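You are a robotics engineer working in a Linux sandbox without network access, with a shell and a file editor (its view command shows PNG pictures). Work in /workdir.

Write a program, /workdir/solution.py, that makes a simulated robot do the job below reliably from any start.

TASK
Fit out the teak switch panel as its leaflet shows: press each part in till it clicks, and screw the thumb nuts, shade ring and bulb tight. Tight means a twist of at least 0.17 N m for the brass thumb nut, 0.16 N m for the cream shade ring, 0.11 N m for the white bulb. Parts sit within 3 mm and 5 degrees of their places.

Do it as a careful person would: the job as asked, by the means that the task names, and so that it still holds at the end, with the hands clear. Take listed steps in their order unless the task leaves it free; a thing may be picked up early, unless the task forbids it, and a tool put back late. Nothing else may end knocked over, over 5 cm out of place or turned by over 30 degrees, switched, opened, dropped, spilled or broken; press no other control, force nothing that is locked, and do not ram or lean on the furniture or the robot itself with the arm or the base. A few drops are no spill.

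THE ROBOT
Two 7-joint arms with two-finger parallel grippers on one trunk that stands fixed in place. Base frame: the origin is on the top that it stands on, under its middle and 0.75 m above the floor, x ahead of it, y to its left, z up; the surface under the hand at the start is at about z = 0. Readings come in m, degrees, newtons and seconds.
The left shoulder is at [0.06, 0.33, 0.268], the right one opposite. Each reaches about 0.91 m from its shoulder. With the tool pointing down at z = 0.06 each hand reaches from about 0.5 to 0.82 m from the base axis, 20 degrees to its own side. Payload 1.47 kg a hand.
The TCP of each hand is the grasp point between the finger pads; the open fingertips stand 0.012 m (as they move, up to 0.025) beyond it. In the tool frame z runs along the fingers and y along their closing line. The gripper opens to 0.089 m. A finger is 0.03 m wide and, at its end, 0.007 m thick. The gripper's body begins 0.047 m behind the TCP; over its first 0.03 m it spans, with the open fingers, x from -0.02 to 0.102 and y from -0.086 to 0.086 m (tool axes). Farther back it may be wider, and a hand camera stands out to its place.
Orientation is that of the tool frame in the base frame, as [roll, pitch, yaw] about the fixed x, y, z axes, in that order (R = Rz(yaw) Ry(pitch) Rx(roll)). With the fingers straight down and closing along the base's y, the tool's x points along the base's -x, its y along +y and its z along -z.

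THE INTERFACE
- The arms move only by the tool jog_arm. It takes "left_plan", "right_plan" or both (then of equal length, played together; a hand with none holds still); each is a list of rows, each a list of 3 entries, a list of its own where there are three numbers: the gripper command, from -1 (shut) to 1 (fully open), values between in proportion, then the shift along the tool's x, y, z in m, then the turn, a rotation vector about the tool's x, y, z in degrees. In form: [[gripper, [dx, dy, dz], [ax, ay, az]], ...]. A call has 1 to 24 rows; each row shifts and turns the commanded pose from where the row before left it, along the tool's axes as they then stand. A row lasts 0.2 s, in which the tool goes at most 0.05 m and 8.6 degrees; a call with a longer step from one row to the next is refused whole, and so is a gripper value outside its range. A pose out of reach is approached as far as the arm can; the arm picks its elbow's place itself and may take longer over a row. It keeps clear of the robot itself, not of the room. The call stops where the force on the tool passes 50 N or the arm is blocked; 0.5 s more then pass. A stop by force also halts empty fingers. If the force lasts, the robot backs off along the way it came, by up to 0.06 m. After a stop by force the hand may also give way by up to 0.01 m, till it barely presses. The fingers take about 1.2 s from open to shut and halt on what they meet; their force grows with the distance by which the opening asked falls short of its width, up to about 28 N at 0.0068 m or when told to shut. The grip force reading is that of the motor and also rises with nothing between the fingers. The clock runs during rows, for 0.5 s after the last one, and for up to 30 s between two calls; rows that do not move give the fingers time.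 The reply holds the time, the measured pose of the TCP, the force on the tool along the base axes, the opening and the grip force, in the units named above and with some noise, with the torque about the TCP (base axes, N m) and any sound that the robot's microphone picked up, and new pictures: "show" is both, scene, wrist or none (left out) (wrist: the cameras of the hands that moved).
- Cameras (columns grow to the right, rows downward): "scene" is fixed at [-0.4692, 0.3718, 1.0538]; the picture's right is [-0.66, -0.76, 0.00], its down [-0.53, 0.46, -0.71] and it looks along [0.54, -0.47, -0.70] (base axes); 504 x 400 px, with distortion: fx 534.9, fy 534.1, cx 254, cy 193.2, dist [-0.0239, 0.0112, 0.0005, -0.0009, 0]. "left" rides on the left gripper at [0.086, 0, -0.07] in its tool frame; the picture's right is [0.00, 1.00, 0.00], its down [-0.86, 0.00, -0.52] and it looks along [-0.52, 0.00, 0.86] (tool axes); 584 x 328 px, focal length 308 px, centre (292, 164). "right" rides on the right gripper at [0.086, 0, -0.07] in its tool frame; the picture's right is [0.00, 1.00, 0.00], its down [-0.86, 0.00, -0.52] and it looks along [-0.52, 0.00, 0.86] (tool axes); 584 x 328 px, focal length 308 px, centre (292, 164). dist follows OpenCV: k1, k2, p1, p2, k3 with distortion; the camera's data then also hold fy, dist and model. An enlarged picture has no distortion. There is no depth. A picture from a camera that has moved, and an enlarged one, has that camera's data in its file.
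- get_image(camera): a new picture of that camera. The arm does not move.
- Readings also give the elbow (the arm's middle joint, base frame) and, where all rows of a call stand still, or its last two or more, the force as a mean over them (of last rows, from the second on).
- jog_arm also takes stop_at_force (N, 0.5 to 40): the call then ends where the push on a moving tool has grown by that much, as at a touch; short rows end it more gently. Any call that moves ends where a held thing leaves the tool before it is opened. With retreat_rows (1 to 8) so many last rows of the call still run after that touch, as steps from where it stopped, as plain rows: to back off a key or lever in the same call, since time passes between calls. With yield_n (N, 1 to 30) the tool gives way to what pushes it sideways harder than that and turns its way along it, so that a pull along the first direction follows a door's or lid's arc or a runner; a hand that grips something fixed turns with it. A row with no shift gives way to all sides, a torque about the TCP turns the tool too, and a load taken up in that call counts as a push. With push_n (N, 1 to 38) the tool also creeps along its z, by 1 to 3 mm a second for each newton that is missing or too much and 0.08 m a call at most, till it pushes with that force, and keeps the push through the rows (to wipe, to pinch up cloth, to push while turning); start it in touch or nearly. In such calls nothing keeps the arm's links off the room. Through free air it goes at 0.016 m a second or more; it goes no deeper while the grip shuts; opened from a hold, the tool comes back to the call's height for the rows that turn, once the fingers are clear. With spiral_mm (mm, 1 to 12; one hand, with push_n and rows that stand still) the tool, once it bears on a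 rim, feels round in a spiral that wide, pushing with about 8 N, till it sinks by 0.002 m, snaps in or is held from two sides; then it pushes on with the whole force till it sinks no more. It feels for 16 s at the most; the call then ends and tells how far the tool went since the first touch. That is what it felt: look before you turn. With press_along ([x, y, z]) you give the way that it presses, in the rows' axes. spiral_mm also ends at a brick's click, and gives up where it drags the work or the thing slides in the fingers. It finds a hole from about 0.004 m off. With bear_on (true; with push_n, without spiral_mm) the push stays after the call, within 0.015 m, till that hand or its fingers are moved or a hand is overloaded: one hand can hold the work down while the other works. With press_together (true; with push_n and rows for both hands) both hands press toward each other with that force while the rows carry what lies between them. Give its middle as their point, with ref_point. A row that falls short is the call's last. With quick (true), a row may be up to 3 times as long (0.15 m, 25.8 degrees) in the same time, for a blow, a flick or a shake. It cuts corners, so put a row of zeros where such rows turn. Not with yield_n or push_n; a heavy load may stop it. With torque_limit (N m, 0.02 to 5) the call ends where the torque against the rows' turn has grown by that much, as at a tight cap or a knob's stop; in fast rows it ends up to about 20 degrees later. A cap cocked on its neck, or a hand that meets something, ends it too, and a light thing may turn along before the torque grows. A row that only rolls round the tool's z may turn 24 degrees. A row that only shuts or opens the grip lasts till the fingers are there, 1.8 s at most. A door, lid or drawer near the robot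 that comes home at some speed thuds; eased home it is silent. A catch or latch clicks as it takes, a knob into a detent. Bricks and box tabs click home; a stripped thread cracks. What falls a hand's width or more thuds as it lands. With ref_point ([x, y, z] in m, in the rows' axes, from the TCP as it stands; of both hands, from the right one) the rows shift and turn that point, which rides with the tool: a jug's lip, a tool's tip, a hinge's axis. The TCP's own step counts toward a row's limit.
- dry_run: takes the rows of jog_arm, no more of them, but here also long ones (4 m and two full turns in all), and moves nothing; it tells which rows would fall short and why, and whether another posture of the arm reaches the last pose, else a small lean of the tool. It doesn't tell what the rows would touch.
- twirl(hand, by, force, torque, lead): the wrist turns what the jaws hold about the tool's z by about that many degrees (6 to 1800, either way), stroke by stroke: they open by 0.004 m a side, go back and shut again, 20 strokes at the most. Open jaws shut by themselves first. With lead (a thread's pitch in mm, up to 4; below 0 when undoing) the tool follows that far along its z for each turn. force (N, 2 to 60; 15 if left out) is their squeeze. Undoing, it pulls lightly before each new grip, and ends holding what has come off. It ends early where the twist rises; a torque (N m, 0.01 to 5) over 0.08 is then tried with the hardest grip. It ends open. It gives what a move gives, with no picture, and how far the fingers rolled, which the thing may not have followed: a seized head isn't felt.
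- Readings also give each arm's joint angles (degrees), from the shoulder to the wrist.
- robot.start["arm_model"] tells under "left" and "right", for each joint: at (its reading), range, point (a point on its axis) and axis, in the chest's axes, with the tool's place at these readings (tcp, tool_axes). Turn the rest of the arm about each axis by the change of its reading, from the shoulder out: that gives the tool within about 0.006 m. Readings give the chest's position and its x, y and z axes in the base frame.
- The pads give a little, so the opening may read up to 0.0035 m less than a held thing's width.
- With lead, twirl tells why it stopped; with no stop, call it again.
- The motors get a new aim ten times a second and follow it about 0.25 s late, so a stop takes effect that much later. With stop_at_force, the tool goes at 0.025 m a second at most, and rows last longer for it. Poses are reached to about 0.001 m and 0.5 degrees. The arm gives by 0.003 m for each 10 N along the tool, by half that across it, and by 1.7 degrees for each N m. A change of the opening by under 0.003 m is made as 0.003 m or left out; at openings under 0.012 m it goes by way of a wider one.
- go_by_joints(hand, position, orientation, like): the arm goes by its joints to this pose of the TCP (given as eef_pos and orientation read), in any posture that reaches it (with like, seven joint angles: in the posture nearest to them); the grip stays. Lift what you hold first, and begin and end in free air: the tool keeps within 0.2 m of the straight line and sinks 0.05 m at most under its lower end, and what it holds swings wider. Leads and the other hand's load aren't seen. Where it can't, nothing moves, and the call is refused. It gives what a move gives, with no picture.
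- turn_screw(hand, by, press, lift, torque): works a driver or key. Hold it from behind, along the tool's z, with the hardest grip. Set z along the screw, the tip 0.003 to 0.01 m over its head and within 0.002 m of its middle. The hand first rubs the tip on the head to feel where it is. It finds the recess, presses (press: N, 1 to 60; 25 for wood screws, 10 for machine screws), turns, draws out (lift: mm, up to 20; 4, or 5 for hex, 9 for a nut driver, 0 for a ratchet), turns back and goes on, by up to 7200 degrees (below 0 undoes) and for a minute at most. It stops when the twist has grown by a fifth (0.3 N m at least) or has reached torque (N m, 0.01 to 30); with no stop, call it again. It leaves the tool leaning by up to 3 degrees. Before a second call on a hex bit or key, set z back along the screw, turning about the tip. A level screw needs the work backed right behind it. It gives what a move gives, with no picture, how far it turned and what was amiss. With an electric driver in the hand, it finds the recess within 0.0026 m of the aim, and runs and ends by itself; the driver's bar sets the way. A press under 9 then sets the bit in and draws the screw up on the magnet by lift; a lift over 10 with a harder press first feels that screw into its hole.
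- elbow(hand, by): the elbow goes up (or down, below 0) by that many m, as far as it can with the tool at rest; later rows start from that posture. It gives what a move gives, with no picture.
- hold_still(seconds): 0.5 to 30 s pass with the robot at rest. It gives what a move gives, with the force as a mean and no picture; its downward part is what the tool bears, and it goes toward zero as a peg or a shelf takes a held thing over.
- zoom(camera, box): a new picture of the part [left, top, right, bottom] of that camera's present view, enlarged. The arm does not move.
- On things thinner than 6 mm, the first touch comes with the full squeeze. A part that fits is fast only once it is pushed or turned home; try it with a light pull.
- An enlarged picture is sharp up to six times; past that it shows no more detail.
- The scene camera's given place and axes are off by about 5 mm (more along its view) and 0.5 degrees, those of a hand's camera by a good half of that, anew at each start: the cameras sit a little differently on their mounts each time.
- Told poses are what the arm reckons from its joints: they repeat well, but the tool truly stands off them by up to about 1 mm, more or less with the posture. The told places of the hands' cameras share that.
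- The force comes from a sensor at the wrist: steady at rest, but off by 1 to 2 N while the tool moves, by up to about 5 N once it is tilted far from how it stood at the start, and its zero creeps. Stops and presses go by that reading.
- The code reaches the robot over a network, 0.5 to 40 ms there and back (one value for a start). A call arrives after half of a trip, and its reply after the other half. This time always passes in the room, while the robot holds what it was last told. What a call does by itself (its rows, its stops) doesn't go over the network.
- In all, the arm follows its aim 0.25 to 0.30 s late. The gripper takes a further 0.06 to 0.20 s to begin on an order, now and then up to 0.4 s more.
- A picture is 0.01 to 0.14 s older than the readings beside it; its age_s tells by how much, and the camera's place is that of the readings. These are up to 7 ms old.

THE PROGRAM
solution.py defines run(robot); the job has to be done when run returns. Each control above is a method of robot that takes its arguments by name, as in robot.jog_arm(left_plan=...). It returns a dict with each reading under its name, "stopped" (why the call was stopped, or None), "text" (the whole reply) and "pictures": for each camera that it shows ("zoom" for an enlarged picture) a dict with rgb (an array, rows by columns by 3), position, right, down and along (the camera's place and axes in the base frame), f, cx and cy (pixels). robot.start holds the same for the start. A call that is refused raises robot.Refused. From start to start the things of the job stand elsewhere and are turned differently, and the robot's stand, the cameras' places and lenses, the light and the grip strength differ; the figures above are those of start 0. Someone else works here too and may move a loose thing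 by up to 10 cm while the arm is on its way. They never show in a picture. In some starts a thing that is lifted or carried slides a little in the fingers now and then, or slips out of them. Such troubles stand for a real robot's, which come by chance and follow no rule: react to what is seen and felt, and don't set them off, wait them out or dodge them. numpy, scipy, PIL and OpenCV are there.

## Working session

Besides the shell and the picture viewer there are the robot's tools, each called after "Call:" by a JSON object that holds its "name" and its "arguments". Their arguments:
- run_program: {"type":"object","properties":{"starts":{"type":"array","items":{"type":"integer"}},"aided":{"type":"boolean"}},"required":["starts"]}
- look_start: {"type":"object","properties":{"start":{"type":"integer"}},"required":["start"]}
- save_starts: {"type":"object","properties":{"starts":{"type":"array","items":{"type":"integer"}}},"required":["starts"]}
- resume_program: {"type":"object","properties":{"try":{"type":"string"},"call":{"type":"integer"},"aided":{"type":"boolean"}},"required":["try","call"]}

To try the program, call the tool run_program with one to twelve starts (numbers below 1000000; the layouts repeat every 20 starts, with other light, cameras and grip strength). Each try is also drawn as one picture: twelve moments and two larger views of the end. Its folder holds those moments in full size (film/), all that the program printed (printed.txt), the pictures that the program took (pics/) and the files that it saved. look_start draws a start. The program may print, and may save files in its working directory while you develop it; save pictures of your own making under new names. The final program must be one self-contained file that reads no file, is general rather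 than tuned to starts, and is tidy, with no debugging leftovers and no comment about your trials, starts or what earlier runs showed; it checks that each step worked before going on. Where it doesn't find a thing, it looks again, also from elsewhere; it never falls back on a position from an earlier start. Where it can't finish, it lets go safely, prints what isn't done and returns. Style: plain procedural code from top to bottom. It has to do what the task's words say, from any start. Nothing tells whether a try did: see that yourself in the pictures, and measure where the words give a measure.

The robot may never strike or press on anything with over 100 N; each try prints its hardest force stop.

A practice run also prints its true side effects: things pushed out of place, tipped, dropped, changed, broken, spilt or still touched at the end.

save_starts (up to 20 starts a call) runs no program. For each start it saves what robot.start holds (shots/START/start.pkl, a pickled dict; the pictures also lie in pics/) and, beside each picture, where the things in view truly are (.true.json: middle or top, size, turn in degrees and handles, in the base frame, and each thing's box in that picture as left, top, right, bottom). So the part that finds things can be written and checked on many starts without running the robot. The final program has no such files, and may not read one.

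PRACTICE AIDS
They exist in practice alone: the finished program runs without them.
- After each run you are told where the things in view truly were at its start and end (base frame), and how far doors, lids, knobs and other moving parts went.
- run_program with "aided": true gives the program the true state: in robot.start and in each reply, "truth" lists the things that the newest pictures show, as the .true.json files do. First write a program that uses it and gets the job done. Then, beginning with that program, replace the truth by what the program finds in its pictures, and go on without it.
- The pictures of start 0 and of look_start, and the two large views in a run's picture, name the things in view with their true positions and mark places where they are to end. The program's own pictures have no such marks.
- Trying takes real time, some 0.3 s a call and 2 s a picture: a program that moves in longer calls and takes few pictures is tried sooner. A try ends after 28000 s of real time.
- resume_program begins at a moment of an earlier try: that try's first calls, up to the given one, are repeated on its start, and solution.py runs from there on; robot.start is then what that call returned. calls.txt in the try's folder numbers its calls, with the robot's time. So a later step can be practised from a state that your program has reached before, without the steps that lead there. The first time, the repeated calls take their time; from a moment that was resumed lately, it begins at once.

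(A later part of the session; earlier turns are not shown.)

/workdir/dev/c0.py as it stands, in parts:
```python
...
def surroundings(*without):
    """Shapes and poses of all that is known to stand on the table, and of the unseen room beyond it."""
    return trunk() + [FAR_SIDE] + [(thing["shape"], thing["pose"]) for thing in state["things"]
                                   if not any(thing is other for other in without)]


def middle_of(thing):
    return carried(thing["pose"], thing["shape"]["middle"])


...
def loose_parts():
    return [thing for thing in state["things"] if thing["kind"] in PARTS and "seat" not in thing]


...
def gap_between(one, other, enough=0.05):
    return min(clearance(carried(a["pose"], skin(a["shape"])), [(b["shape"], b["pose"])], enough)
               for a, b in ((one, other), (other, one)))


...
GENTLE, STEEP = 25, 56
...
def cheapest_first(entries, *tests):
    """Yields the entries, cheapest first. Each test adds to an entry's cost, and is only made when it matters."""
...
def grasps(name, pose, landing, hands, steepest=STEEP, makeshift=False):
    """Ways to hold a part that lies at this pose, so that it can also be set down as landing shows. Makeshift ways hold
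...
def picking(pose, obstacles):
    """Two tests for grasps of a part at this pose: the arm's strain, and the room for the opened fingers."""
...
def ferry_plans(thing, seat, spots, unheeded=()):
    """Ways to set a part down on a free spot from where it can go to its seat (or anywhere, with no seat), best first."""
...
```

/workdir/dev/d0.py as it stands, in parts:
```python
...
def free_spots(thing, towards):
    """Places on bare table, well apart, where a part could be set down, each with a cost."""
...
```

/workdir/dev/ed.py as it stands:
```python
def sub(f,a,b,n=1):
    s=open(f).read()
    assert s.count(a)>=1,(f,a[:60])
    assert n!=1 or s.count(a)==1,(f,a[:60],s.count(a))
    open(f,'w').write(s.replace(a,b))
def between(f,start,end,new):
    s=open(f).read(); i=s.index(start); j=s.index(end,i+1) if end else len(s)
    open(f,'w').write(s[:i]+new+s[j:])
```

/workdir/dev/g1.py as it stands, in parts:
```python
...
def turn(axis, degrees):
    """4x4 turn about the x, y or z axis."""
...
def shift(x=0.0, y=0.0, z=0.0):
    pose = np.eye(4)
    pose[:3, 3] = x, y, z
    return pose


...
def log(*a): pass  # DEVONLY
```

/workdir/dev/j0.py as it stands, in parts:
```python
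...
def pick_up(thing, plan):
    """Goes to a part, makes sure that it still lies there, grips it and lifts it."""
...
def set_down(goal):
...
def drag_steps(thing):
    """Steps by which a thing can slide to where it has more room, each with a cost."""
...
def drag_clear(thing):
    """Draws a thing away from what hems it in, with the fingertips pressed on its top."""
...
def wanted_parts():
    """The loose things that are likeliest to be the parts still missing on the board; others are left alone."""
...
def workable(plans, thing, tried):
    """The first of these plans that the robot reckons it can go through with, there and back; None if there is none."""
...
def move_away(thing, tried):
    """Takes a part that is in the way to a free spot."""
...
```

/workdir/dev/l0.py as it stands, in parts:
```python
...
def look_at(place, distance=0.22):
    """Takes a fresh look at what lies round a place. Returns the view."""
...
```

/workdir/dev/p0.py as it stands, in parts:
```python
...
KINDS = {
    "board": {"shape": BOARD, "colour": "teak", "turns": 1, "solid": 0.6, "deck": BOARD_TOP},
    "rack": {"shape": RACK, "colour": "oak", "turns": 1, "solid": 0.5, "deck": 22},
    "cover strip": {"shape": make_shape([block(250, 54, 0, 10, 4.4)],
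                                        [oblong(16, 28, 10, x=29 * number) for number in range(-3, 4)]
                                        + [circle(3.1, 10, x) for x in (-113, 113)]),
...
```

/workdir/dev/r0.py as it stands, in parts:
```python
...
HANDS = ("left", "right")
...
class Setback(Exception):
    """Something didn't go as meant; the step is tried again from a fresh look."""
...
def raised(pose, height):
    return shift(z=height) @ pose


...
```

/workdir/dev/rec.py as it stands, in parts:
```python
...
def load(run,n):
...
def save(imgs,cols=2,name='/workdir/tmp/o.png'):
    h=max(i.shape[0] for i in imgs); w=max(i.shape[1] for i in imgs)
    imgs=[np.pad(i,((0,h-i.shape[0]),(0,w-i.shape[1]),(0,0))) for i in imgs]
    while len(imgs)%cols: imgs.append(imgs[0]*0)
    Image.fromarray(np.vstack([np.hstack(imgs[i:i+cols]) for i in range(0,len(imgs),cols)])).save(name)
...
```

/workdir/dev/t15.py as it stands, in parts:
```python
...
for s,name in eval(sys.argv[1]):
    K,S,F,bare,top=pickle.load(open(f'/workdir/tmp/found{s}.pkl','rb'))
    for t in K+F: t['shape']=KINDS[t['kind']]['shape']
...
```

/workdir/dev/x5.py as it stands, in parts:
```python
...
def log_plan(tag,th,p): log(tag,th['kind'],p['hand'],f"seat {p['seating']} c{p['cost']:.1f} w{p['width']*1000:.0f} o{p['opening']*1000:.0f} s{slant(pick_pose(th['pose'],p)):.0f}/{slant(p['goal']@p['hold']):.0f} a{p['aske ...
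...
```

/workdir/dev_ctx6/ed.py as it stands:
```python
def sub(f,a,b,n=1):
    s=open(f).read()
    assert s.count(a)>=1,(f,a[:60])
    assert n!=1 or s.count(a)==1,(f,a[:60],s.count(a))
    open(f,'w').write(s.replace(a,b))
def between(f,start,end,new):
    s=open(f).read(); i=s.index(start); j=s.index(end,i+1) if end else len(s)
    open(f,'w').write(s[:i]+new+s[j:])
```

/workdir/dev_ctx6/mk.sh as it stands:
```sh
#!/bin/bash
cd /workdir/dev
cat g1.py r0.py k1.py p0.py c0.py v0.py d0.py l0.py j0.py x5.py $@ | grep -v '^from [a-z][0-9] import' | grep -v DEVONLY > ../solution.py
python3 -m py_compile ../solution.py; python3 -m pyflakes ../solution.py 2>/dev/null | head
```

View /workdir/tmp/o.png

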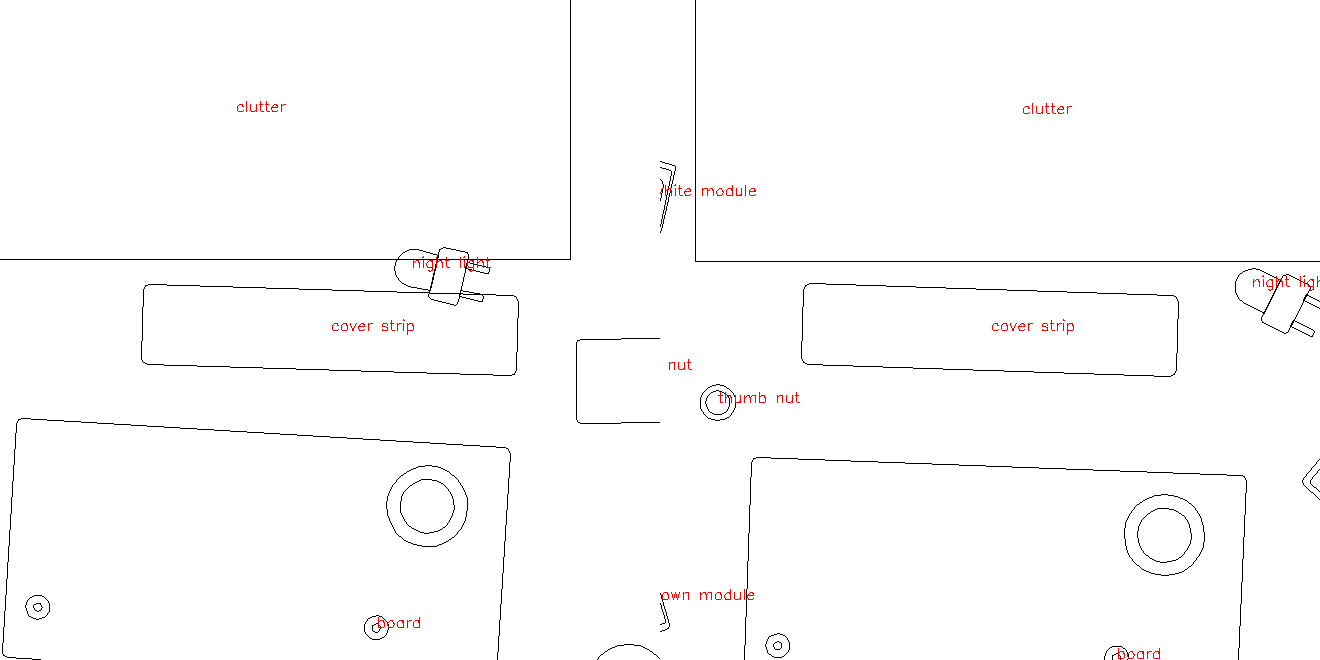

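```bash
cd /workdir/dev; ls ../runs/020_start18/pics | head -30 | tr '\n' ' '; python3 - <<'E'
import json,glob
for f in glob.glob('/workdir/shots/18/pics/*.true.json'):
    d=json.load(open(f))
    for t in (d if isinstance(d,list) else d.get('things',[])):
        if 'night' in str(t.get('name')) or 'leaflet' in str(t.get('name')): print(f[-25:],t)
E
```

```text
000_left.json 000_left.png 000_right.json 000_right.png 000_scene.json 000_scene.png 006_zoom.json 006_zoom.png 009_zoom.json 009_zoom.png 014_zoom.json 014_zoom.png 020_zoom.json 020_zoom.png 023_zoom.json 023_zoom.png 028_zoom.json 028_zoom.png 033_zoom.json 033_zoom.png 036_zoom.json 036_zoom.png 041_zoom.json 041_zoom.png 045_zoom.json 045_zoom.png 048_zoom.json 048_zoom.png 
```

```bash
cd /workdir/runs/020_start18/pics; python3 - <<'E'
import json,glob
from PIL import Image
import numpy as np
out=[]
for f in sorted(glob.glob('*_zoom.json')):
    d=json.load(open(f)); p=np.array([0.48,-0.38,0.015])-d['position']
    z=p@d['along']; u=d['cx']+d['f']*(p@d['right'])/z; v=d['cy']+d['f']*(p@d['down'])/z
    im=Image.open(f[:-4]+'png')
    if 30<u<im.width-30 and 30<v<im.height-30:
        r=0.07*d['f']/z; out.append(im.crop((u-r,v-r,u+r,v+r)).resize((450,450),Image.BICUBIC)); print(f,d['position'])
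Image.fromarray(np.hstack([np.array(o.convert('RGB')) for o in out[:4]])).save('/workdir/tmp/o.png')
E
```

```text
028_zoom.json [0.3093, -0.3997, 0.4007]
045_zoom.json [0.281, -0.1545, 0.2858]
048_zoom.json [0.4462, -0.101, 0.3629]
```

View /workdir/tmp/o.png

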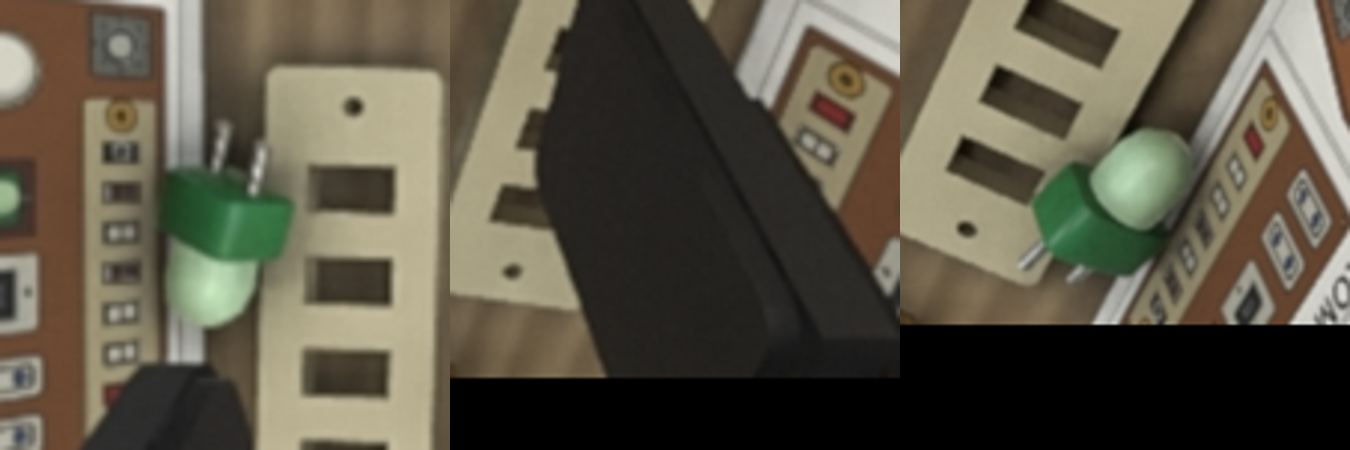

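```bash
cd /workdir/dev; python3 - <<'E'
from ed import *
between('j0.py','def drag_steps(','def drag_clear','''def drag_steps(thing):
    """Steps by which a thing can slide to where it has more room, each with the cost of taking it up from there."""
    others = [{"shape": shape, "pose": pose} for shape, pose in surroundings(thing)]
    others = [other for other in others if gap_between(thing, other, 0.15) < 0.15]
    reaches = np.array([0.03 if other["shape"]["high"][2] > 0.1 else 0.01 for other in others])
    choices = grasps(thing["kind"], thing["pose"], thing["pose"], HANDS, GENTLE)
    now, steps = np.array([gap_between(thing, other, 0.15) for other in others]), []
    for angle in range(0, 360, 30):
        for length in (0.01, 0.016, 0.022, 0.03, 0.045, 0.06, 0.08, 0.1):
            step = turn("z", angle)[:3, 0] * length
            moved = dict(thing, pose=shift(*step) @ thing["pose"])
            later = np.array([gap_between(moved, other, 0.15) for other in others])
            if np.any(later < np.minimum(now - 0.0005, 0.005)):
                break
            gain = np.sum(reaches * (np.exp(-now / reaches) - np.exp(-later / reaches))) - 0.02 * length
            if gain > 0:
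                pick = next(cheapest_first(choices, *picking(moved["pose"], surroundings(thing))), {"cost": 25})
                steps.append((step, pick["cost"] - 200 * gain))
    return steps


''')
between('j0.py','def move_away(','def in_the_way','''def move_away(thing, tried, instead=None):
    """Takes a part that is in the way to a free spot. If it can't be gripped, it is dragged, or another thing instead."""
    look_at(middle_of(thing))
    thing = min(loose_parts(), key=lambda other: np.linalg.norm(middle_of(other) - middle_of(thing)), default=None)
    if not any(thing is other for other in wanted_parts()):
        raise Setback("what was in the way isn't there now")
    plan = workable(ferry_plans(thing, None, free_spots(thing, middle_of(thing))), thing, tried)
    if not plan:
        return drag_clear(instead or thing)
    log_plan("AWAY", thing, plan)  # DEV
    pick_up(thing, plan)
    set_down(plan["goal"])


''')
between('j0.py','    hindering = [other for other in others if gap_between(other, dict','    spots = free_spots(thing, seat','''    for other in others:
        on_strip = name == "cover strip" and gap_between(other, thing) < 0.003
        if on_strip or gap_between(other, dict(thing, pose=raised(seat, 0.015))) < 0.002:
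            move_away(other, tried, thing if on_strip else None)
            return False
''')
E
OMP_NUM_THREADS=1 python3 t16.py "[(10,'knob'),(17,'charger'),(18,'night light')]+[(s,'cover strip') for s in (4,7,8,13,17,18)]"; ./mk.sh
```

```text
10 knob 39 left [0.  0.1 0. ] 20 8.4 37.0 5.1 (True, np.float64(4.3), 22)
17 charger 19 right [-0.022  0.039  0.   ] 0 1.2 3.6 5.7 (False, np.float64(10.0), 0)
18 night light 38 right [-0.05   0.087  0.   ] 10 -2.0 10.7 13.5 (False, np.float64(10.9), 0)
4 cover strip 30 right [-0.03  0.    0.  ] 0 0.2 16.0 0.7 (True, np.float64(2.3), 0)
7 cover strip 28 right [-0.022  0.039  0.   ] 0 0.8 14.1 1.3 (True, np.float64(2.4), 0)
8 cover strip 24 right [-0.014 -0.008  0.   ] 0 2.9 34.5 1.3 (True, np.float64(3.4), 0)
13 cover strip 14 right [-0.011  0.019  0.   ] 0 5.3 20.7 1.7 (True, np.float64(5.3), 0)
17 cover strip 22 right [-0.019  0.011  0.   ] 0 1.4 14.2 1.3 (True, np.float64(3.7), 12)
18 cover strip 22 right [-0.022  0.     0.   ] 0 -1.7 10.4 1.1 (True, np.float64(2.9), 0)
```

Call:
{"name": "run_program", "arguments": {"starts": [104,110,109,118,117,108,102,112], "aided": true}}

```text
start 104: the program ran to its end; ended at 2124 s after 1252 calls; force stops 0; side effects: none; picture: runs/030_start104/film.png
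truly, at the start (base frame, m): teak board middle [0.269, -0.022, 0.034], turned -92.0 degrees; cream cover strip middle [0.44, -0.02, 0.005], turned -92.0 degrees; red indicator module middle [0.082, 0.245, 0.022], turned 32.0 degrees; white switch module middle [0.09, 0.051, 0.022], turned 47.0 degrees; white switch module middle [0.534, 0.204, 0.022], turned 76.0 degrees; brown switch module middle [0.262, 0.212, 0.022], turned 105.0 degrees; white switch module middle [0.188, 0.185, 0.022], turned -67.0 degrees; brown switch module middle [0.176, 0.33, 0.022], turned 171.0 degrees; black bell push module middle [0.338, 0.303, 0.022], turned -75.0 degrees; brass thumb nut middle [0.395, 0.16, 0.009], turned -43.0 degrees; brass thumb nut middle [0.418, 0.235, 0.009], turned -38.0 degrees; porcelain fuse carrier middle [0.167, 0.413, 0.022], turned -121.0 degrees; porcelain fuse carrier middle [0.244, 0.281, 0.022], turned 30.0 degrees; white socket module middle [0.29, -0.451, 0.015], turned -140.0 degrees; black charger middle [0.071, -0.223, 0.011], turned -156.0 degrees; green night light middle [0.46, -0.214, 0.013], turned -28.0 degrees
truly, at the end (base frame, m): teak board middle [0.269, -0.022, 0.034], turned -92.0 degrees; cream cover strip middle [0.225, 0.01, 0.051], turned -92.0 degrees; red indicator module middle [0.229, 0.097, 0.037], turned -93.0 degrees; white switch module middle [0.226, 0.039, 0.037], turned -92.0 degrees; white switch module middle [0.228, 0.068, 0.037], turned -92.0 degrees; brown switch module middle [0.225, 0.01, 0.038], turned 88.0 degrees; white switch module middle [0.224, -0.019, 0.038], turned -92.0 degrees; brown switch module middle [0.223, -0.048, 0.037], turned 88.0 degrees; black bell push module middle [0.222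, -0.077, 0.037], turned -93.0 degrees; brass thumb nut middle [0.23, 0.123, 0.065], turned -92.0 degrees; brass thumb nut middle [0.22, -0.103, 0.065], turned -90.0 degrees; porcelain fuse carrier middle [0.311, 0.071, 0.038], turned 87.0 degrees; porcelain fuse carrier middle [0.312, 0.112, 0.038], turned -92.0 degrees; white socket module middle [0.308, 0.015, 0.031], turned -92.0 degrees; brown socket module middle [0.305, -0.049, 0.031], turned 88.0 degrees; black charger middle [0.308, 0.014, 0.06], turned -92.0 degrees
red module: something lies where the part was to go
white module: the fingers didn't get the white module
All parts are fitted.

start 110: the program ran to its end; ended at 3558 s after 2932 calls; force stops 0; side effects: none; picture: runs/030_start110/film.png
truly, at the start (base frame, m): teak board middle [0.292, -0.258, 0.034], turned -88.0 degrees; cream cover strip middle [0.425, -0.22, 0.005], turned -90.0 degrees; red indicator module middle [0.363, -0.032, 0.022], turned 115.0 degrees; white switch module middle [0.057, -0.201, 0.022], turned -26.0 degrees; white switch module middle [0.115, -0.011, 0.022], turned -34.0 degrees; brown switch module middle [0.239, 0.117, 0.022], turned -51.0 degrees; white switch module middle [0.192, 0.188, 0.022], turned -50.0 degrees; brown switch module middle [0.111, -0.11, 0.022], turned -36.0 degrees; black bell push module middle [0.381, 0.025, 0.022], turned 63.0 degrees; brass thumb nut middle [0.33, 0.087, 0.009], turned 126.0 degrees; brass thumb nut middle [0.463, 0.2, 0.009], turned -151.0 degrees; porcelain fuse carrier middle [0.066, 0.162, 0.022], turned 102.0 degrees; porcelain fuse carrier middle [0.293, -0.036, 0.022], turned -75.0 degrees; white socket module middle [0.152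, -0.426, 0.015], turned -95.0 degrees; brown socket module middle [0.19, -0.664, 0.015], turned -24.0 degrees; black charger middle [0.433, -0.35, 0.02], turned -32.0 degrees
truly, at the end (base frame, m): teak board middle [0.292, -0.258, 0.034], turned -88.0 degrees; cream cover strip middle [0.246, -0.23, 0.051], turned -88.0 degrees; red indicator module middle [0.244, -0.142, 0.037], turned 92.0 degrees; white switch module middle [0.245, -0.2, 0.038], turned -88.0 degrees; white switch module middle [0.245, -0.171, 0.038], turned -88.0 degrees; brown switch module middle [0.248, -0.287, 0.037], turned -89.0 degrees; white switch module middle [0.247, -0.258, 0.038], turned -88.0 degrees; brown switch module middle [0.246, -0.229, 0.037], turned -89.0 degrees; black bell push module middle [0.249, -0.316, 0.037], turned 92.0 degrees; brass thumb nut middle [0.243, -0.116, 0.065], turned 104.0 degrees; brass thumb nut middle [0.249, -0.342, 0.065], turned 152.0 degrees; porcelain fuse carrier middle [0.328, -0.162, 0.038], turned -88.0 degrees; porcelain fuse carrier middle [0.326, -0.122, 0.038], turned -88.0 degrees; white socket module middle [0.329, -0.219, 0.031], turned 92.0 degrees; brown socket module middle [0.331, -0.283, 0.031], turned 92.0 degrees; black charger middle [0.302, -0.632, 0.011], turned -90.0 degrees
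cover strip: the charger isn't as it was
knob: no fingertip gets to the knob
knob: no fingertip gets to the knob
knob: no fingertip gets to the knob
knob: no fingertip gets to the knob
knob: no fingertip gets to the knob
knob: no fingertip gets to the knob
knob: no fingertip gets to the knob
knob: no fingertip gets to the knob
knob: no fingertip gets to the knob
knob: no fingertip gets to the knob
Not done: knob, charger, night light

start 109: the program ran to its end; ended at 1939 s after 1158 calls; force stops 0; side effects: none; picture: runs/030_start109/film.png
truly, at the start (base frame, m): teak board middle [0.291, -0.545, 0.034], turned -87.0 degrees; cream cover strip middle [0.432, -0.483, 0.005], turned -89.0 degrees; red indicator module middle [0.012, -0.249, 0.022], turned 170.0 degrees; white switch module middle [0.089, -0.107, 0.022], turned 17.0 degrees; white switch module middle [0.515, -0.242, 0.022], turned -3.0 degrees; brown switch module middle [0.17, -0.366, 0.022], turned -180.0 degrees; white switch module middle [0.451, -0.18, 0.022], turned 158.0 degrees; brown switch module middle [0.249, -0.3, 0.022], turned 18.0 degrees; black bell push module middle [0.362, -0.154, 0.022], turned 10.0 degrees; brass thumb nut middle [0.343, -0.24, 0.009], turned 8.0 degrees; brass thumb nut middle [0.227, -0.21, 0.009], turned -179.0 degrees; porcelain fuse carrier middle [0.025, -0.143, 0.022], turned -88.0 degrees; porcelain fuse carrier middle [0.317, -0.31, 0.022], turned -139.0 degrees; white socket module middle [0.115, -0.566, 0.015], turned 99.0 degrees; brown socket module middle [0.101, -0.807, 0.015], turned -89.0 degrees; black charger middle [0.323, -0.788, 0.011], turned -13.0 degrees
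truly, at the end (base frame, m): teak board middle [0.291, -0.545, 0.034], turned -86.0 degrees; cream cover strip middle [0.245, -0.518, 0.051], turned -86.0 degrees; red indicator module middle [0.239, -0.431, 0.037], turned 93.0 degrees; white switch module middle [0.247, -0.546, 0.037], turned -86.0 degrees; white switch module middle [0.241, -0.46, 0.038], turned 94.0 degrees; brown switch module middle [0.249, -0.575, 0.037], turned 94.0 degrees; white switch module middle [0.243, -0.489, 0.038], turned 94.0 degrees; brown switch module middle [0.245, -0.518, 0.038], turned -86.0 degrees; black bell push module middle [0.251, -0.604, 0.038], turned -86.0 degrees; brass thumb nut middle [0.252, -0.63, 0.065], turned -106.0 degrees; brass thumb nut middle [0.237, -0.405, 0.065], turned -173.0 degrees; porcelain fuse carrier middle [0.324, -0.447, 0.038], turned -86.0 degrees; porcelain fuse carrier middle [0.321, -0.407, 0.038], turned -86.0 degrees; white socket module middle [0.327, -0.504, 0.031], turned 94.0 degrees; brown socket module middle [0.331, -0.568, 0.031], turned -86.0 degrees; black charger middle [0.327, -0.505, 0.06], turned -86.0 degrees
red module: something lies where the part was to go
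thumb nut: the part has slid too far for its seat
fuse carrier: there is no way for the arm
All parts are fitted.

start 118: the program ran to its end; ended at 2261 s after 1293 calls; force stops 0; side effects: none; picture: runs/030_start118/film.png
truly, at the start (base frame, m): teak board middle [0.296, -0.252, 0.034], turned -94.0 degrees; cream cover strip middle [0.444, -0.301, 0.005], turned 88.0 degrees; red indicator module middle [0.009, -0.165, 0.022], turned 72.0 degrees; white switch module middle [0.411, 0.062, 0.022], turned -141.0 degrees; white switch module middle [0.011, 0.121, 0.022], turned 50.0 degrees; brown switch module middle [0.105, 0.005, 0.022], turned 134.0 degrees; brown switch module middle [0.079, -0.225, 0.022], turned -7.0 degrees; black bell push module middle [0.239, 0.029, 0.022], turned -126.0 degrees; brass thumb nut middle [0.38, -0.006, 0.009], turned -148.0 degrees; porcelain fuse carrier middle [0.336, 0.05, 0.022], turned 74.0 degrees; porcelain fuse carrier middle [0.443, 0.176, 0.022], turned 177.0 degrees; white socket module middle [0.322, -0.628, 0.015], turned 104.0 degrees; brown socket module middle [0.072, -0.535, 0.015], turned -157.0 degrees; black charger middle [0.154, -0.679, 0.011], turned -135.0 degrees; green night light middle [0.477, -0.376, 0.02], turned -22.0 degrees; grey regulator module middle [0.455, -0.655, 0.021], turned 105.0 degrees
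truly, at the end (base frame, m): teak board middle [0.296, -0.251, 0.034], turned -93.0 degrees; cream cover strip middle [0.253, -0.219, 0.051], turned 87.0 degrees; red indicator module middle [0.258, -0.132, 0.037], turned -94.0 degrees; white switch module middle [0.257, -0.161, 0.037], turned -93.0 degrees; white switch module middle [0.252, -0.248, 0.037], turned -93.0 degrees; brown switch module middle [0.25, -0.277, 0.037], turned 87.0 degrees; white switch module middle [0.255, -0.19, 0.037], turned -93.0 degrees; brown switch module middle [0.253, -0.219, 0.037], turned -93.0 degrees; black bell push module middle [0.248, -0.306, 0.037], turned 87.0 degrees; brass thumb nut middle [0.26, -0.106, 0.065], turned 157.0 degrees; brass thumb nut middle [0.248, 0.268, 0.009], turned -82.0 degrees; porcelain fuse carrier middle [0.336, 0.05, 0.022], turned 74.0 degrees; porcelain fuse carrier middle [0.443, 0.176, 0.022], turned 177.0 degrees; white socket module middle [0.322, -0.628, 0.015], turned 104.0 degrees; brown socket module middle [0.072, -0.535, 0.015], turned -157.0 degrees; black charger middle [0.154, -0.679, 0.011], turned -135.0 degrees
red module: there is no way for the arm
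thumb nut: no thumb nut is to be seen
thumb nut: no thumb nut is to be seen
thumb nut: no thumb nut is to be seen
thumb nut: no thumb nut is to be seen
thumb nut: no thumb nut is to be seen
thumb nut: no thumb nut is to be seen
thumb nut: no thumb nut is to be seen
thumb nut: no thumb nut is to be seen
thumb nut: no thumb nut is to be seen
thumb nut: no thumb nut is to be seen
Not done: thumb nut, fuse carrier, fuse carrier, white socket, brown socket, shade ring, regulator, bulb, knob, charger, night light

start 117: the program ran to its end; ended at 2008 s after 1270 calls; force stops 0; side effects: none; picture: runs/030_start117/film.png
truly, at the start (base frame, m): teak board middle [0.296, -0.381, 0.034], turned -89.0 degrees; cream cover strip middle [0.445, -0.352, 0.005], turned -89.0 degrees; red indicator module middle [0.109, 0.05, 0.022], turned 16.0 degrees; white switch module middle [0.483, -0.063, 0.022], turned 47.0 degrees; white switch module middle [0.278, 0.074, 0.022], turned -45.0 degrees; white switch module middle [0.175, 0.061, 0.022], turned 154.0 degrees; brown switch module middle [0.231, 0.145, 0.022], turned 140.0 degrees; black bell push module middle [0.155, -0.143, 0.022], turned -125.0 degrees; brass thumb nut middle [0.447, 0.097, 0.009], turned 16.0 degrees; porcelain fuse carrier middle [0.354, -0.149, 0.022], turned -29.0 degrees; porcelain fuse carrier middle [0.35, -0.064, 0.022], turned -43.0 degrees; white socket module middle [0.235, -0.668, 0.015], turned 29.0 degrees; brown socket module middle [0.12, -0.541, 0.015], turned 3.0 degrees; black charger middle [0.45, -0.541, 0.011], turned -106.0 degrees; green night light middle [0.217, -0.59, 0.031], turned -134.0 degrees; grey regulator module middle [0.22, -0.748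, 0.021], turned 107.0 degrees
truly, at the end (base frame, m): teak board middle [0.296, -0.381, 0.034], turned -89.0 degrees; cream cover strip middle [0.445, -0.352, 0.005], turned -89.0 degrees; red indicator module middle [0.249, -0.265, 0.037], turned -89.0 degrees; white switch module middle [0.25, -0.294, 0.037], turned 91.0 degrees; white switch module middle [0.251, -0.381, 0.037], turned -88.0 degrees; brown switch module middle [0.251, -0.352, 0.037], turned 91.0 degrees; white switch module middle [0.25, -0.324, 0.037], turned 92.0 degrees; brown switch module middle [0.231, 0.145, 0.022], turned 140.0 degrees; black bell push module middle [0.253, -0.44, 0.038], turned 91.0 degrees; brass thumb nut middle [0.257, -0.149, 0.009], turned -66.0 degrees; brass thumb nut middle [0.447, 0.097, 0.009], turned 16.0 degrees; porcelain fuse carrier middle [0.354, -0.149, 0.022], turned -29.0 degrees; porcelain fuse carrier middle [0.35, -0.064, 0.022], turned -43.0 degrees; white socket module middle [0.235, -0.668, 0.015], turned 29.0 degrees; brown socket module middle [0.12, -0.541, 0.015], turned 3.0 degrees; black charger middle [0.45, -0.541, 0.011], turned -106.0 degrees
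brown module: no brown module is to be seen
brown module: no brown module is to be seen
brown module: no brown module is to be seen
brown module: no brown module is to be seen
brown module: no brown module is to be seen
brown module: no brown module is to be seen
brown module: no brown module is to be seen
brown module: no brown module is to be seen
brown module: no brown module is to be seen
brown module: no brown module is to be seen
Not done: brown module, cover strip, thumb nut, thumb nut, fuse carrier, fuse carrier, white socket, brown socket, shade ring, regulator, bulb, knob, charger, night light

start 108: the program ran to its end; ended at 2266 s after 1390 calls; force stops 0; side effects: none; picture: runs/030_start108/film.png
truly, at the start (base frame, m): teak board middle [0.285, -0.097, 0.034], turned -91.0 degrees; cream cover strip middle [0.425, -0.07, 0.005], turned -90.0 degrees; red indicator module middle [0.414, 0.21, 0.022], turned -128.0 degrees; white switch module middle [0.237, 0.265, 0.022], turned 158.0 degrees; white switch module middle [0.246, 0.421, 0.022], turned -2.0 degrees; brown switch module middle [0.004, 0.089, 0.022], turned 1.0 degrees; white switch module middle [0.409, 0.315, 0.022], turned -177.0 degrees; brown switch module middle [0.345, 0.354, 0.022], turned 159.0 degrees; black bell push module middle [0.183, 0.343, 0.022], turned -7.0 degrees; brass thumb nut middle [0.511, 0.182, 0.009], turned -16.0 degrees; brass thumb nut middle [0.301, 0.206, 0.009], turned -15.0 degrees; porcelain fuse carrier middle [0.362, 0.115, 0.022], turned -117.0 degrees; porcelain fuse carrier middle [0.207, 0.118, 0.022], turned -151.0 degrees; white socket module middle [0.299, -0.474, 0.015], turned 137.0 degrees; black charger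 middle [0.192, -0.445, 0.011], turned -60.0 degrees; green night light middle [0.413, -0.161, 0.041], turned 122.0 degrees
truly, at the end (base frame, m): teak board middle [0.285, -0.097, 0.034], turned -91.0 degrees; cream cover strip middle [0.24, -0.067, 0.051], turned -91.0 degrees; red indicator module middle [0.243, 0.021, 0.037], turned -91.0 degrees; white switch module middle [0.242, -0.008, 0.037], turned 89.0 degrees; white switch module middle [0.24, -0.095, 0.038], turned -92.0 degrees; brown switch module middle [0.241, -0.066, 0.037], turned 89.0 degrees; white switch module middle [0.241, -0.037, 0.038], turned 89.0 degrees; brown switch module middle [0.24, -0.124, 0.037], turned 89.0 degrees; black bell push module middle [0.239, -0.153, 0.038], turned -91.0 degrees; brass thumb nut middle [0.243, 0.047, 0.065], turned -125.0 degrees; brass thumb nut middle [0.238, -0.179, 0.065], turned -30.0 degrees; porcelain fuse carrier middle [0.326, 0.037, 0.038], turned -91.0 degrees; porcelain fuse carrier middle [0.325, -0.003, 0.038], turned -91.0 degrees; white socket module middle [0.324, -0.06, 0.031], turned 89.0 degrees; brown socket module middle [0.322, -0.124, 0.031], turned -91.0 degrees; black charger middle [0.324, -0.06, 0.06], turned -91.0 degrees
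brown module: the fingers didn't get the brown module
cover strip: the arm was stopped on its way
white socket: the white socket didn't come up
All parts are fitted.

start 102: the program ran to its end; ended at 1871 s after 1100 calls; force stops 0; side effects: none; picture: runs/030_start102/film.png
truly, at the start (base frame, m): teak board middle [0.275, -0.25, 0.034], turned -90.0 degrees; cream cover strip middle [0.415, -0.129, 0.005], turned -83.0 degrees; red indicator module middle [0.33, 0.23, 0.022], turned -88.0 degrees; white switch module middle [0.289, 0.018, 0.022], turned -6.0 degrees; white switch module middle [0.326, 0.145, 0.022], turned -46.0 degrees; brown switch module middle [0.142, 0.119, 0.022], turned 45.0 degrees; white switch module middle [0.176, 0.052, 0.022], turned 175.0 degrees; brown switch module middle [0.13, -0.202, 0.022], turned -91.0 degrees; black bell push module middle [0.031, 0.149, 0.022], turned 29.0 degrees; brass thumb nut middle [0.237, 0.056, 0.009], turned 38.0 degrees; brass thumb nut middle [0.41, 0.045, 0.009], turned 171.0 degrees; porcelain fuse carrier middle [0.499, 0.107, 0.022], turned 90.0 degrees; porcelain fuse carrier middle [0.148, -0.058, 0.022], turned -5.0 degrees; white socket module middle [0.283, -0.568, 0.015], turned -38.0 degrees; green night light middle [0.416, -0.336, 0.031], turned 65.0 degrees; black regulator knob middle [0.368, -0.527, 0.01], turned 122.0 degrees
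truly, at the end (base frame, m): teak board middle [0.276, -0.25, 0.034], turned -90.0 degrees; cream cover strip middle [0.232, -0.22, 0.051], turned -90.0 degrees; red indicator module middle [0.233, -0.133, 0.037], turned -90.0 degrees; white switch module middle [0.232, -0.162, 0.037], turned -90.0 degrees; white switch module middle [0.232, -0.249, 0.037], turned -90.0 degrees; brown switch module middle [0.232, -0.278, 0.037], turned -91.0 degrees; white switch module middle [0.232, -0.191, 0.038], turned 90.0 degrees; brown switch module middle [0.232, -0.22, 0.038], turned 90.0 degrees; black bell push module middle [0.231, -0.307, 0.037], turned 90.0 degrees; brass thumb nut middle [0.231, -0.333, 0.065], turned 49.0 degrees; brass thumb nut middle [0.232, -0.107, 0.065], turned 118.0 degrees; porcelain fuse carrier middle [0.315, -0.155, 0.038], turned 90.0 degrees; porcelain fuse carrier middle [0.316, -0.115, 0.038], turned 90.0 degrees; white socket module middle [0.315, -0.212, 0.031], turned 90.0 degrees; brown socket module middle [0.314, -0.276, 0.031], turned -90.0 degrees; black charger middle [0.315, -0.211, 0.06], turned -90.0 degrees
knob: the fingers met something at the knob
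All parts are fitted.

start 112: the program ran to its end; ended at 2083 s after 1348 calls; force stops 0; side effects: none; picture: runs/030_start112/film.png
truly, at the start (base frame, m): teak board middle [0.282, -0.125, 0.034], turned -89.0 degrees; cream cover strip middle [0.421, -0.098, 0.005], turned -88.0 degrees; red indicator module middle [0.261, 0.088, 0.022], turned 55.0 degrees; white switch module middle [0.483, 0.095, 0.022], turned 104.0 degrees; white switch module middle [0.473, 0.179, 0.022], turned 29.0 degrees; brown switch module middle [0.341, 0.328, 0.022], turned -70.0 degrees; white switch module middle [0.081, -0.148, 0.022], turned 3.0 degrees; brown switch module middle [0.412, 0.062, 0.022], turned -99.0 degrees; black bell push module middle [0.171, 0.179, 0.022], turned 94.0 degrees; brass thumb nut middle [0.212, 0.298, 0.009], turned -83.0 degrees; brass thumb nut middle [0.203, 0.118, 0.009], turned -50.0 degrees; porcelain fuse carrier middle [0.411, 0.206, 0.022], turned -2.0 degrees; porcelain fuse carrier middle [0.105, 0.106, 0.022], turned 12.0 degrees; white socket module middle [0.492, -0.42, 0.015], turned -6.0 degrees; brown socket module middle [0.496, -0.515, 0.015], turned -40.0 degrees; black charger middle [0.453, -0.235, 0.018], turned 148.0 degrees
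truly, at the end (base frame, m): teak board middle [0.281, -0.125, 0.034], turned -89.0 degrees; cream cover strip middle [0.235, -0.095, 0.051], turned -89.0 degrees; red indicator module middle [0.234, -0.009, 0.037], turned 90.0 degrees; white switch module middle [0.235, -0.067, 0.037], turned 91.0 degrees; white switch module middle [0.234, -0.038, 0.038], turned -89.0 degrees; brown switch module middle [0.237, -0.154, 0.037], turned -89.0 degrees; white switch module middle [0.236, -0.125, 0.038], turned -90.0 degrees; brown switch module middle [0.236, -0.096, 0.037], turned -89.0 degrees; black bell push module middle [0.237, -0.183, 0.038], turned 91.0 degrees; brass thumb nut middle [0.237, -0.209, 0.065], turned -12.0 degrees; brass thumb nut middle [0.233, 0.017, 0.065], turned -13.0 degrees; porcelain fuse carrier middle [0.317, 0.01, 0.038], turned -89.0 degrees; porcelain fuse carrier middle [0.318, -0.029, 0.038], turned -89.0 degrees; white socket module middle [0.318, -0.087, 0.031], turned -89.0 degrees; brown socket module middle [0.319, -0.15, 0.031], turned 91.0 degrees; black charger middle [0.318, -0.087, 0.06], turned -89.0 degrees
cover strip: the fingers didn't get the charger
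cover strip: the fingers didn't get the charger
cover strip: the fingers didn't get the charger
cover strip: the charger isn't as it was
cover strip: the fingers didn't get the charger
cover strip: the fingers didn't get the charger
cover strip: the charger isn't as it was
cover strip: the charger isn't as it was
bulb: there is no way for the arm
All parts are fitted.
```

```bash
cd /workdir/dev; cat > t17.py <<'E'
from data import *
from d0 import *
for s in range(20):
    K,S,F,bare,top=pickle.load(open(f'/workdir/tmp/found{s}.pkl','rb'))
    for t in K+F: t['shape']=KINDS[t['kind']]['shape']
    b=middle_of(K[0])
    F.sort(key=lambda t:middle_of(t)[1])
    print(s,b[:2].round(2),'R %.2f'%(middle_of(F[0])[1]-b[1]),' '.join(f"{t['kind'].replace(' module','M')[:6]}({middle_of(t)[0]:.2f},{middle_of(t)[1]-b[1]:.2f}){t['sure']:.1f}" for t in F if 0.44<middle_of(t)[1]-b[1]<0.7))
E
python3 t17.py
```

```text
0 [ 0.28 -0.35] R -0.41 fuse c(0.44,0.45)0.7 thumb (0.18,0.47)0.9 thumb (0.29,0.59)0.4 bulb(0.40,0.63)0.4 fuse c(0.36,0.65)0.3 whiteM(0.29,0.66)0.5
1 [ 0.26 -0.02] R -0.45 fuse c(0.18,0.46)0.5 knob(0.29,0.50)0.4 knob(0.36,0.50)0.4 bulb(0.40,0.60)0.4 whiteM(0.29,0.63)0.5
2 [ 0.27 -0.25] R -0.41 redM(0.33,0.48)0.7 knob(0.36,0.53)0.3 knob(0.29,0.53)0.4 thumb (0.29,0.59)0.5 knob(0.29,0.65)0.4
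3 [ 0.28 -0.45] R -0.39 thumb (0.29,0.59)0.4 whiteM(0.29,0.66)0.4
4 [ 0.27 -0.02] R -0.43 knob(0.36,0.50)0.3 knob(0.29,0.51)0.4 bulb(0.40,0.60)0.3 whiteM(0.29,0.63)0.5
5 [ 0.28 -0.35] R -0.42 whiteM(0.19,0.45)0.7 thumb (0.29,0.59)0.4 bulb(0.40,0.63)0.3 fuse c(0.37,0.65)0.3 whiteM(0.30,0.66)0.5
6 [ 0.26 -0.24] R -0.44 brownM(0.10,0.45)0.6 bellM(0.29,0.46)0.6 knob(0.29,0.52)0.4 knob(0.36,0.52)0.4 whiteM(0.29,0.66)0.4
7 [ 0.28 -0.25] R -0.42 redM(0.24,0.45)0.6 knob(0.28,0.53)0.4 knob(0.36,0.53)0.4 thumb (0.29,0.59)0.5 fuse c(0.40,0.62)0.3 whiteM(0.29,0.67)0.4
8 [ 0.29 -0.1 ] R -0.38 bellM(0.18,0.44)0.6 brownM(0.35,0.45)0.6 whiteM(0.25,0.52)0.7 knob(0.29,0.53)0.3 thumb (0.29,0.59)0.4 bulb(0.40,0.63)0.3 whiteM(0.29,0.66)0.5
9 [ 0.3  -0.55] R -0.36 knob(0.29,0.52)0.3 knob(0.36,0.52)0.3 thumb (0.22,0.53)0.3 thumb (0.29,0.59)0.4 whiteM(0.29,0.66)0.4
10 [ 0.29 -0.26] R -0.41 whiteM(0.19,0.46)0.6 thumb (0.46,0.46)0.6 knob(0.36,0.55)0.4 knob(0.29,0.55)0.3 thumb (0.29,0.60)0.3
11 [ 0.26 -0.35] R -0.42 redM(0.39,0.44)0.5 knob(0.29,0.54)0.3 thumb (0.29,0.59)0.3 whiteM(0.29,0.67)0.5
12 [ 0.28 -0.12] R -0.40 brownM(0.34,0.45)0.6 thumb (0.29,0.57)0.5 bulb(0.40,0.61)0.3 fuse c(0.36,0.63)0.3 whiteM(0.29,0.64)0.6
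13 [ 0.29 -0.22] R -0.46 knob(0.35,0.50)0.4 knob(0.28,0.50)0.4 thumb (0.29,0.56)0.3 whiteM(0.29,0.63)0.4
14 [ 0.28 -0.15] R -0.40 whiteM(0.25,0.46)0.9 thumb (0.29,0.59)0.5 bulb(0.40,0.63)0.3 fuse c(0.36,0.65)0.3 whiteM(0.29,0.66)0.5
15 [ 0.28 -0.3 ] R -0.45 knob(0.29,0.48)0.3 thumb (0.29,0.54)0.4 fuse c(0.40,0.58)0.3 fuse c(0.36,0.60)0.3 whiteM(0.29,0.61)0.5 knob(0.20,0.66)0.3 fuse c(0.29,0.67)0.4
16 [ 0.28 -0.26] R -0.41 thumb (0.27,0.46)0.8 brownM(0.13,0.49)0.7 knob(0.37,0.54)0.5 knob(0.29,0.54)0.4 thumb (0.29,0.60)0.4
17 [ 0.3  -0.38] R -0.37 whiteM(0.18,0.45)0.6 whiteM(0.28,0.46)0.7 thumb (0.45,0.48)0.7 brownM(0.23,0.53)0.5 knob(0.29,0.57)0.3 thumb (0.29,0.63)0.3 bulb(0.40,0.66)0.3
18 [ 0.3  -0.25] R -0.43 whiteM(0.25,0.44)0.7 thumb (0.25,0.52)0.8 knob(0.29,0.53)0.3 knob(0.36,0.54)0.3
19 [ 0.28 -0.35] R -0.40 brownM(0.36,0.47)0.4 brownM(0.15,0.50)0.5 knob(0.29,0.53)0.3 bulb(0.40,0.63)0.3 fuse c(0.37,0.65)0.3 whiteM(0.29,0.66)0.5
```

```bash
cd /workdir/dev; grep -h '^LOOK' ../runs/030_start118/log.txt | grep thumb | cut -c1-250 | sort | uniq | head -12;  grep -h '^LOOK' ../runs/030_start117/log.txt | grep 'LOOK brown' | cut -c1-200 | head -8; python3 - <<'E'
import re,glob,collections,numpy as np
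S=collections.defaultdict(list)
for f in glob.glob('/workdir/runs/030*/log.txt')+glob.glob('/workdir/runs/026*/log.txt'):
    last=None
    for l in open(f):
        if l.startswith('LOOK'): last=l
        if l.startswith('PLAN') and last:
            name=re.match(r'PLAN (.*?) (left|right)',l).group(1)
            m=re.findall(r"\('"+name+r"', ([\d.]+)",last)
            if m: S[name].append(max(map(float,m)))
for k,v in S.items(): print(k,len(v),np.percentile(v,[0,5,25,50]).round(2))
E
```

```text
LOOK thumb nut [ 0.38  -0.007  0.009] [('thumb nut', 0.72, 1.0, [-0.0, 1.0, 0.0], [])]
LOOK thumb nut [0.247 0.267 0.009] [('thumb nut', 0.68, 1.0, [1.0, 0.0, 0.0], [])]
LOOK thumb nut [0.247 0.268 0.009] [('thumb nut', 0.64, 1.0, [0.0, 0.0, 0.0], [])]
LOOK thumb nut [0.247 0.268 0.009] [('thumb nut', 0.66, 1.0, [1.0, 1.0, 0.0], [])]
LOOK thumb nut [0.247 0.268 0.009] [('thumb nut', 0.67, 1.0, [1.0, -0.0, 0.0], [])]
LOOK thumb nut [0.247 0.268 0.009] [('thumb nut', 0.69, 1.0, [-0.0, 0.0, 0.0], [])]
LOOK thumb nut [0.247 0.268 0.009] [('thumb nut', 0.69, 1.0, [1.0, 1.0, 0.0], [])]
LOOK thumb nut [0.247 0.268 0.009] [('thumb nut', 0.7, 1.0, [1.0, 1.0, 0.0], [])]
LOOK thumb nut [0.247 0.268 0.009] [('thumb nut', 0.71, 1.0, [0.0, 0.0, 0.0], [])]
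LOOK thumb nut [0.247 0.268 0.009] [('thumb nut', 0.71, 1.0, [1.0, 1.0, 0.0], [])]
LOOK thumb nut [0.248 0.268 0.009] [('thumb nut', 0.69, 1.0, [-1.0, -0.0, 0.0], [])]
LOOK thumb nut [0.248 0.269 0.009] [('thumb nut', 0.66, 1.0, [-1.0, -1.0, 0.0], [])]
LOOK brown module [ 0.179 -0.208  0.022] [('brown module', 0.5, 1.0, [2.0, -0.0, -0.0], [])]
LOOK brown module [0.23  0.145 0.022] [('brown module', 0.7, 1.0, [1.0, -0.0, 0.0], [])]
LOOK brown module [ 0.12  -0.541  0.015] [('brown socket', 0.56, 1.0, [-0.0, -0.0, -0.0], [])]
LOOK brown module [0.231 0.146 0.022] [('brown module', 0.61, 1.0, [-1.0, -0.0, -0.0], [])]
LOOK brown module [ 0.121 -0.541  0.015] [('brown socket', 0.56, 1.0, [-0.0, -1.0, 0.0], [])]
LOOK brown module [0.231 0.146 0.022] [('brown module', 0.62, 1.0, [-1.0, -0.0, -0.0], [])]
LOOK brown module [ 0.12  -0.541  0.015] [('brown socket', 0.55, 1.0, [-0.0, -0.0, 0.0], [])]
LOOK brown module [0.231 0.146 0.022] [('brown module', 0.62, 1.0, [-1.0, -0.0, -0.0], [])]
red module 22 [0.43 0.59 0.7  0.72]
white module 67 [0.76 0.85 0.87 0.89]
brown module 33 [0.5  0.53 0.6  0.64]
bell module 17 [0.66 0.68 0.74 0.76]
thumb nut 28 [0.65 0.67 0.7  0.71]
fuse carrier 26 [0.79 0.84 0.89 0.9 ]
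white socket 22 [0.8  0.81 0.86 0.9 ]
brown socket 25 [0.5  0.57 0.64 0.71]
shade ring 12 [0.69 0.71 0.75 0.76]
regulator 14 [0.72 0.74 0.76 0.79]
bulb 13 [0.9  0.91 0.92 0.93]
knob 9 [0.77 0.79 0.83 0.86]
charger 11 [0.53 0.62 0.72 0.75]
night light 9 [0.45 0.53 0.65 0.82]
```

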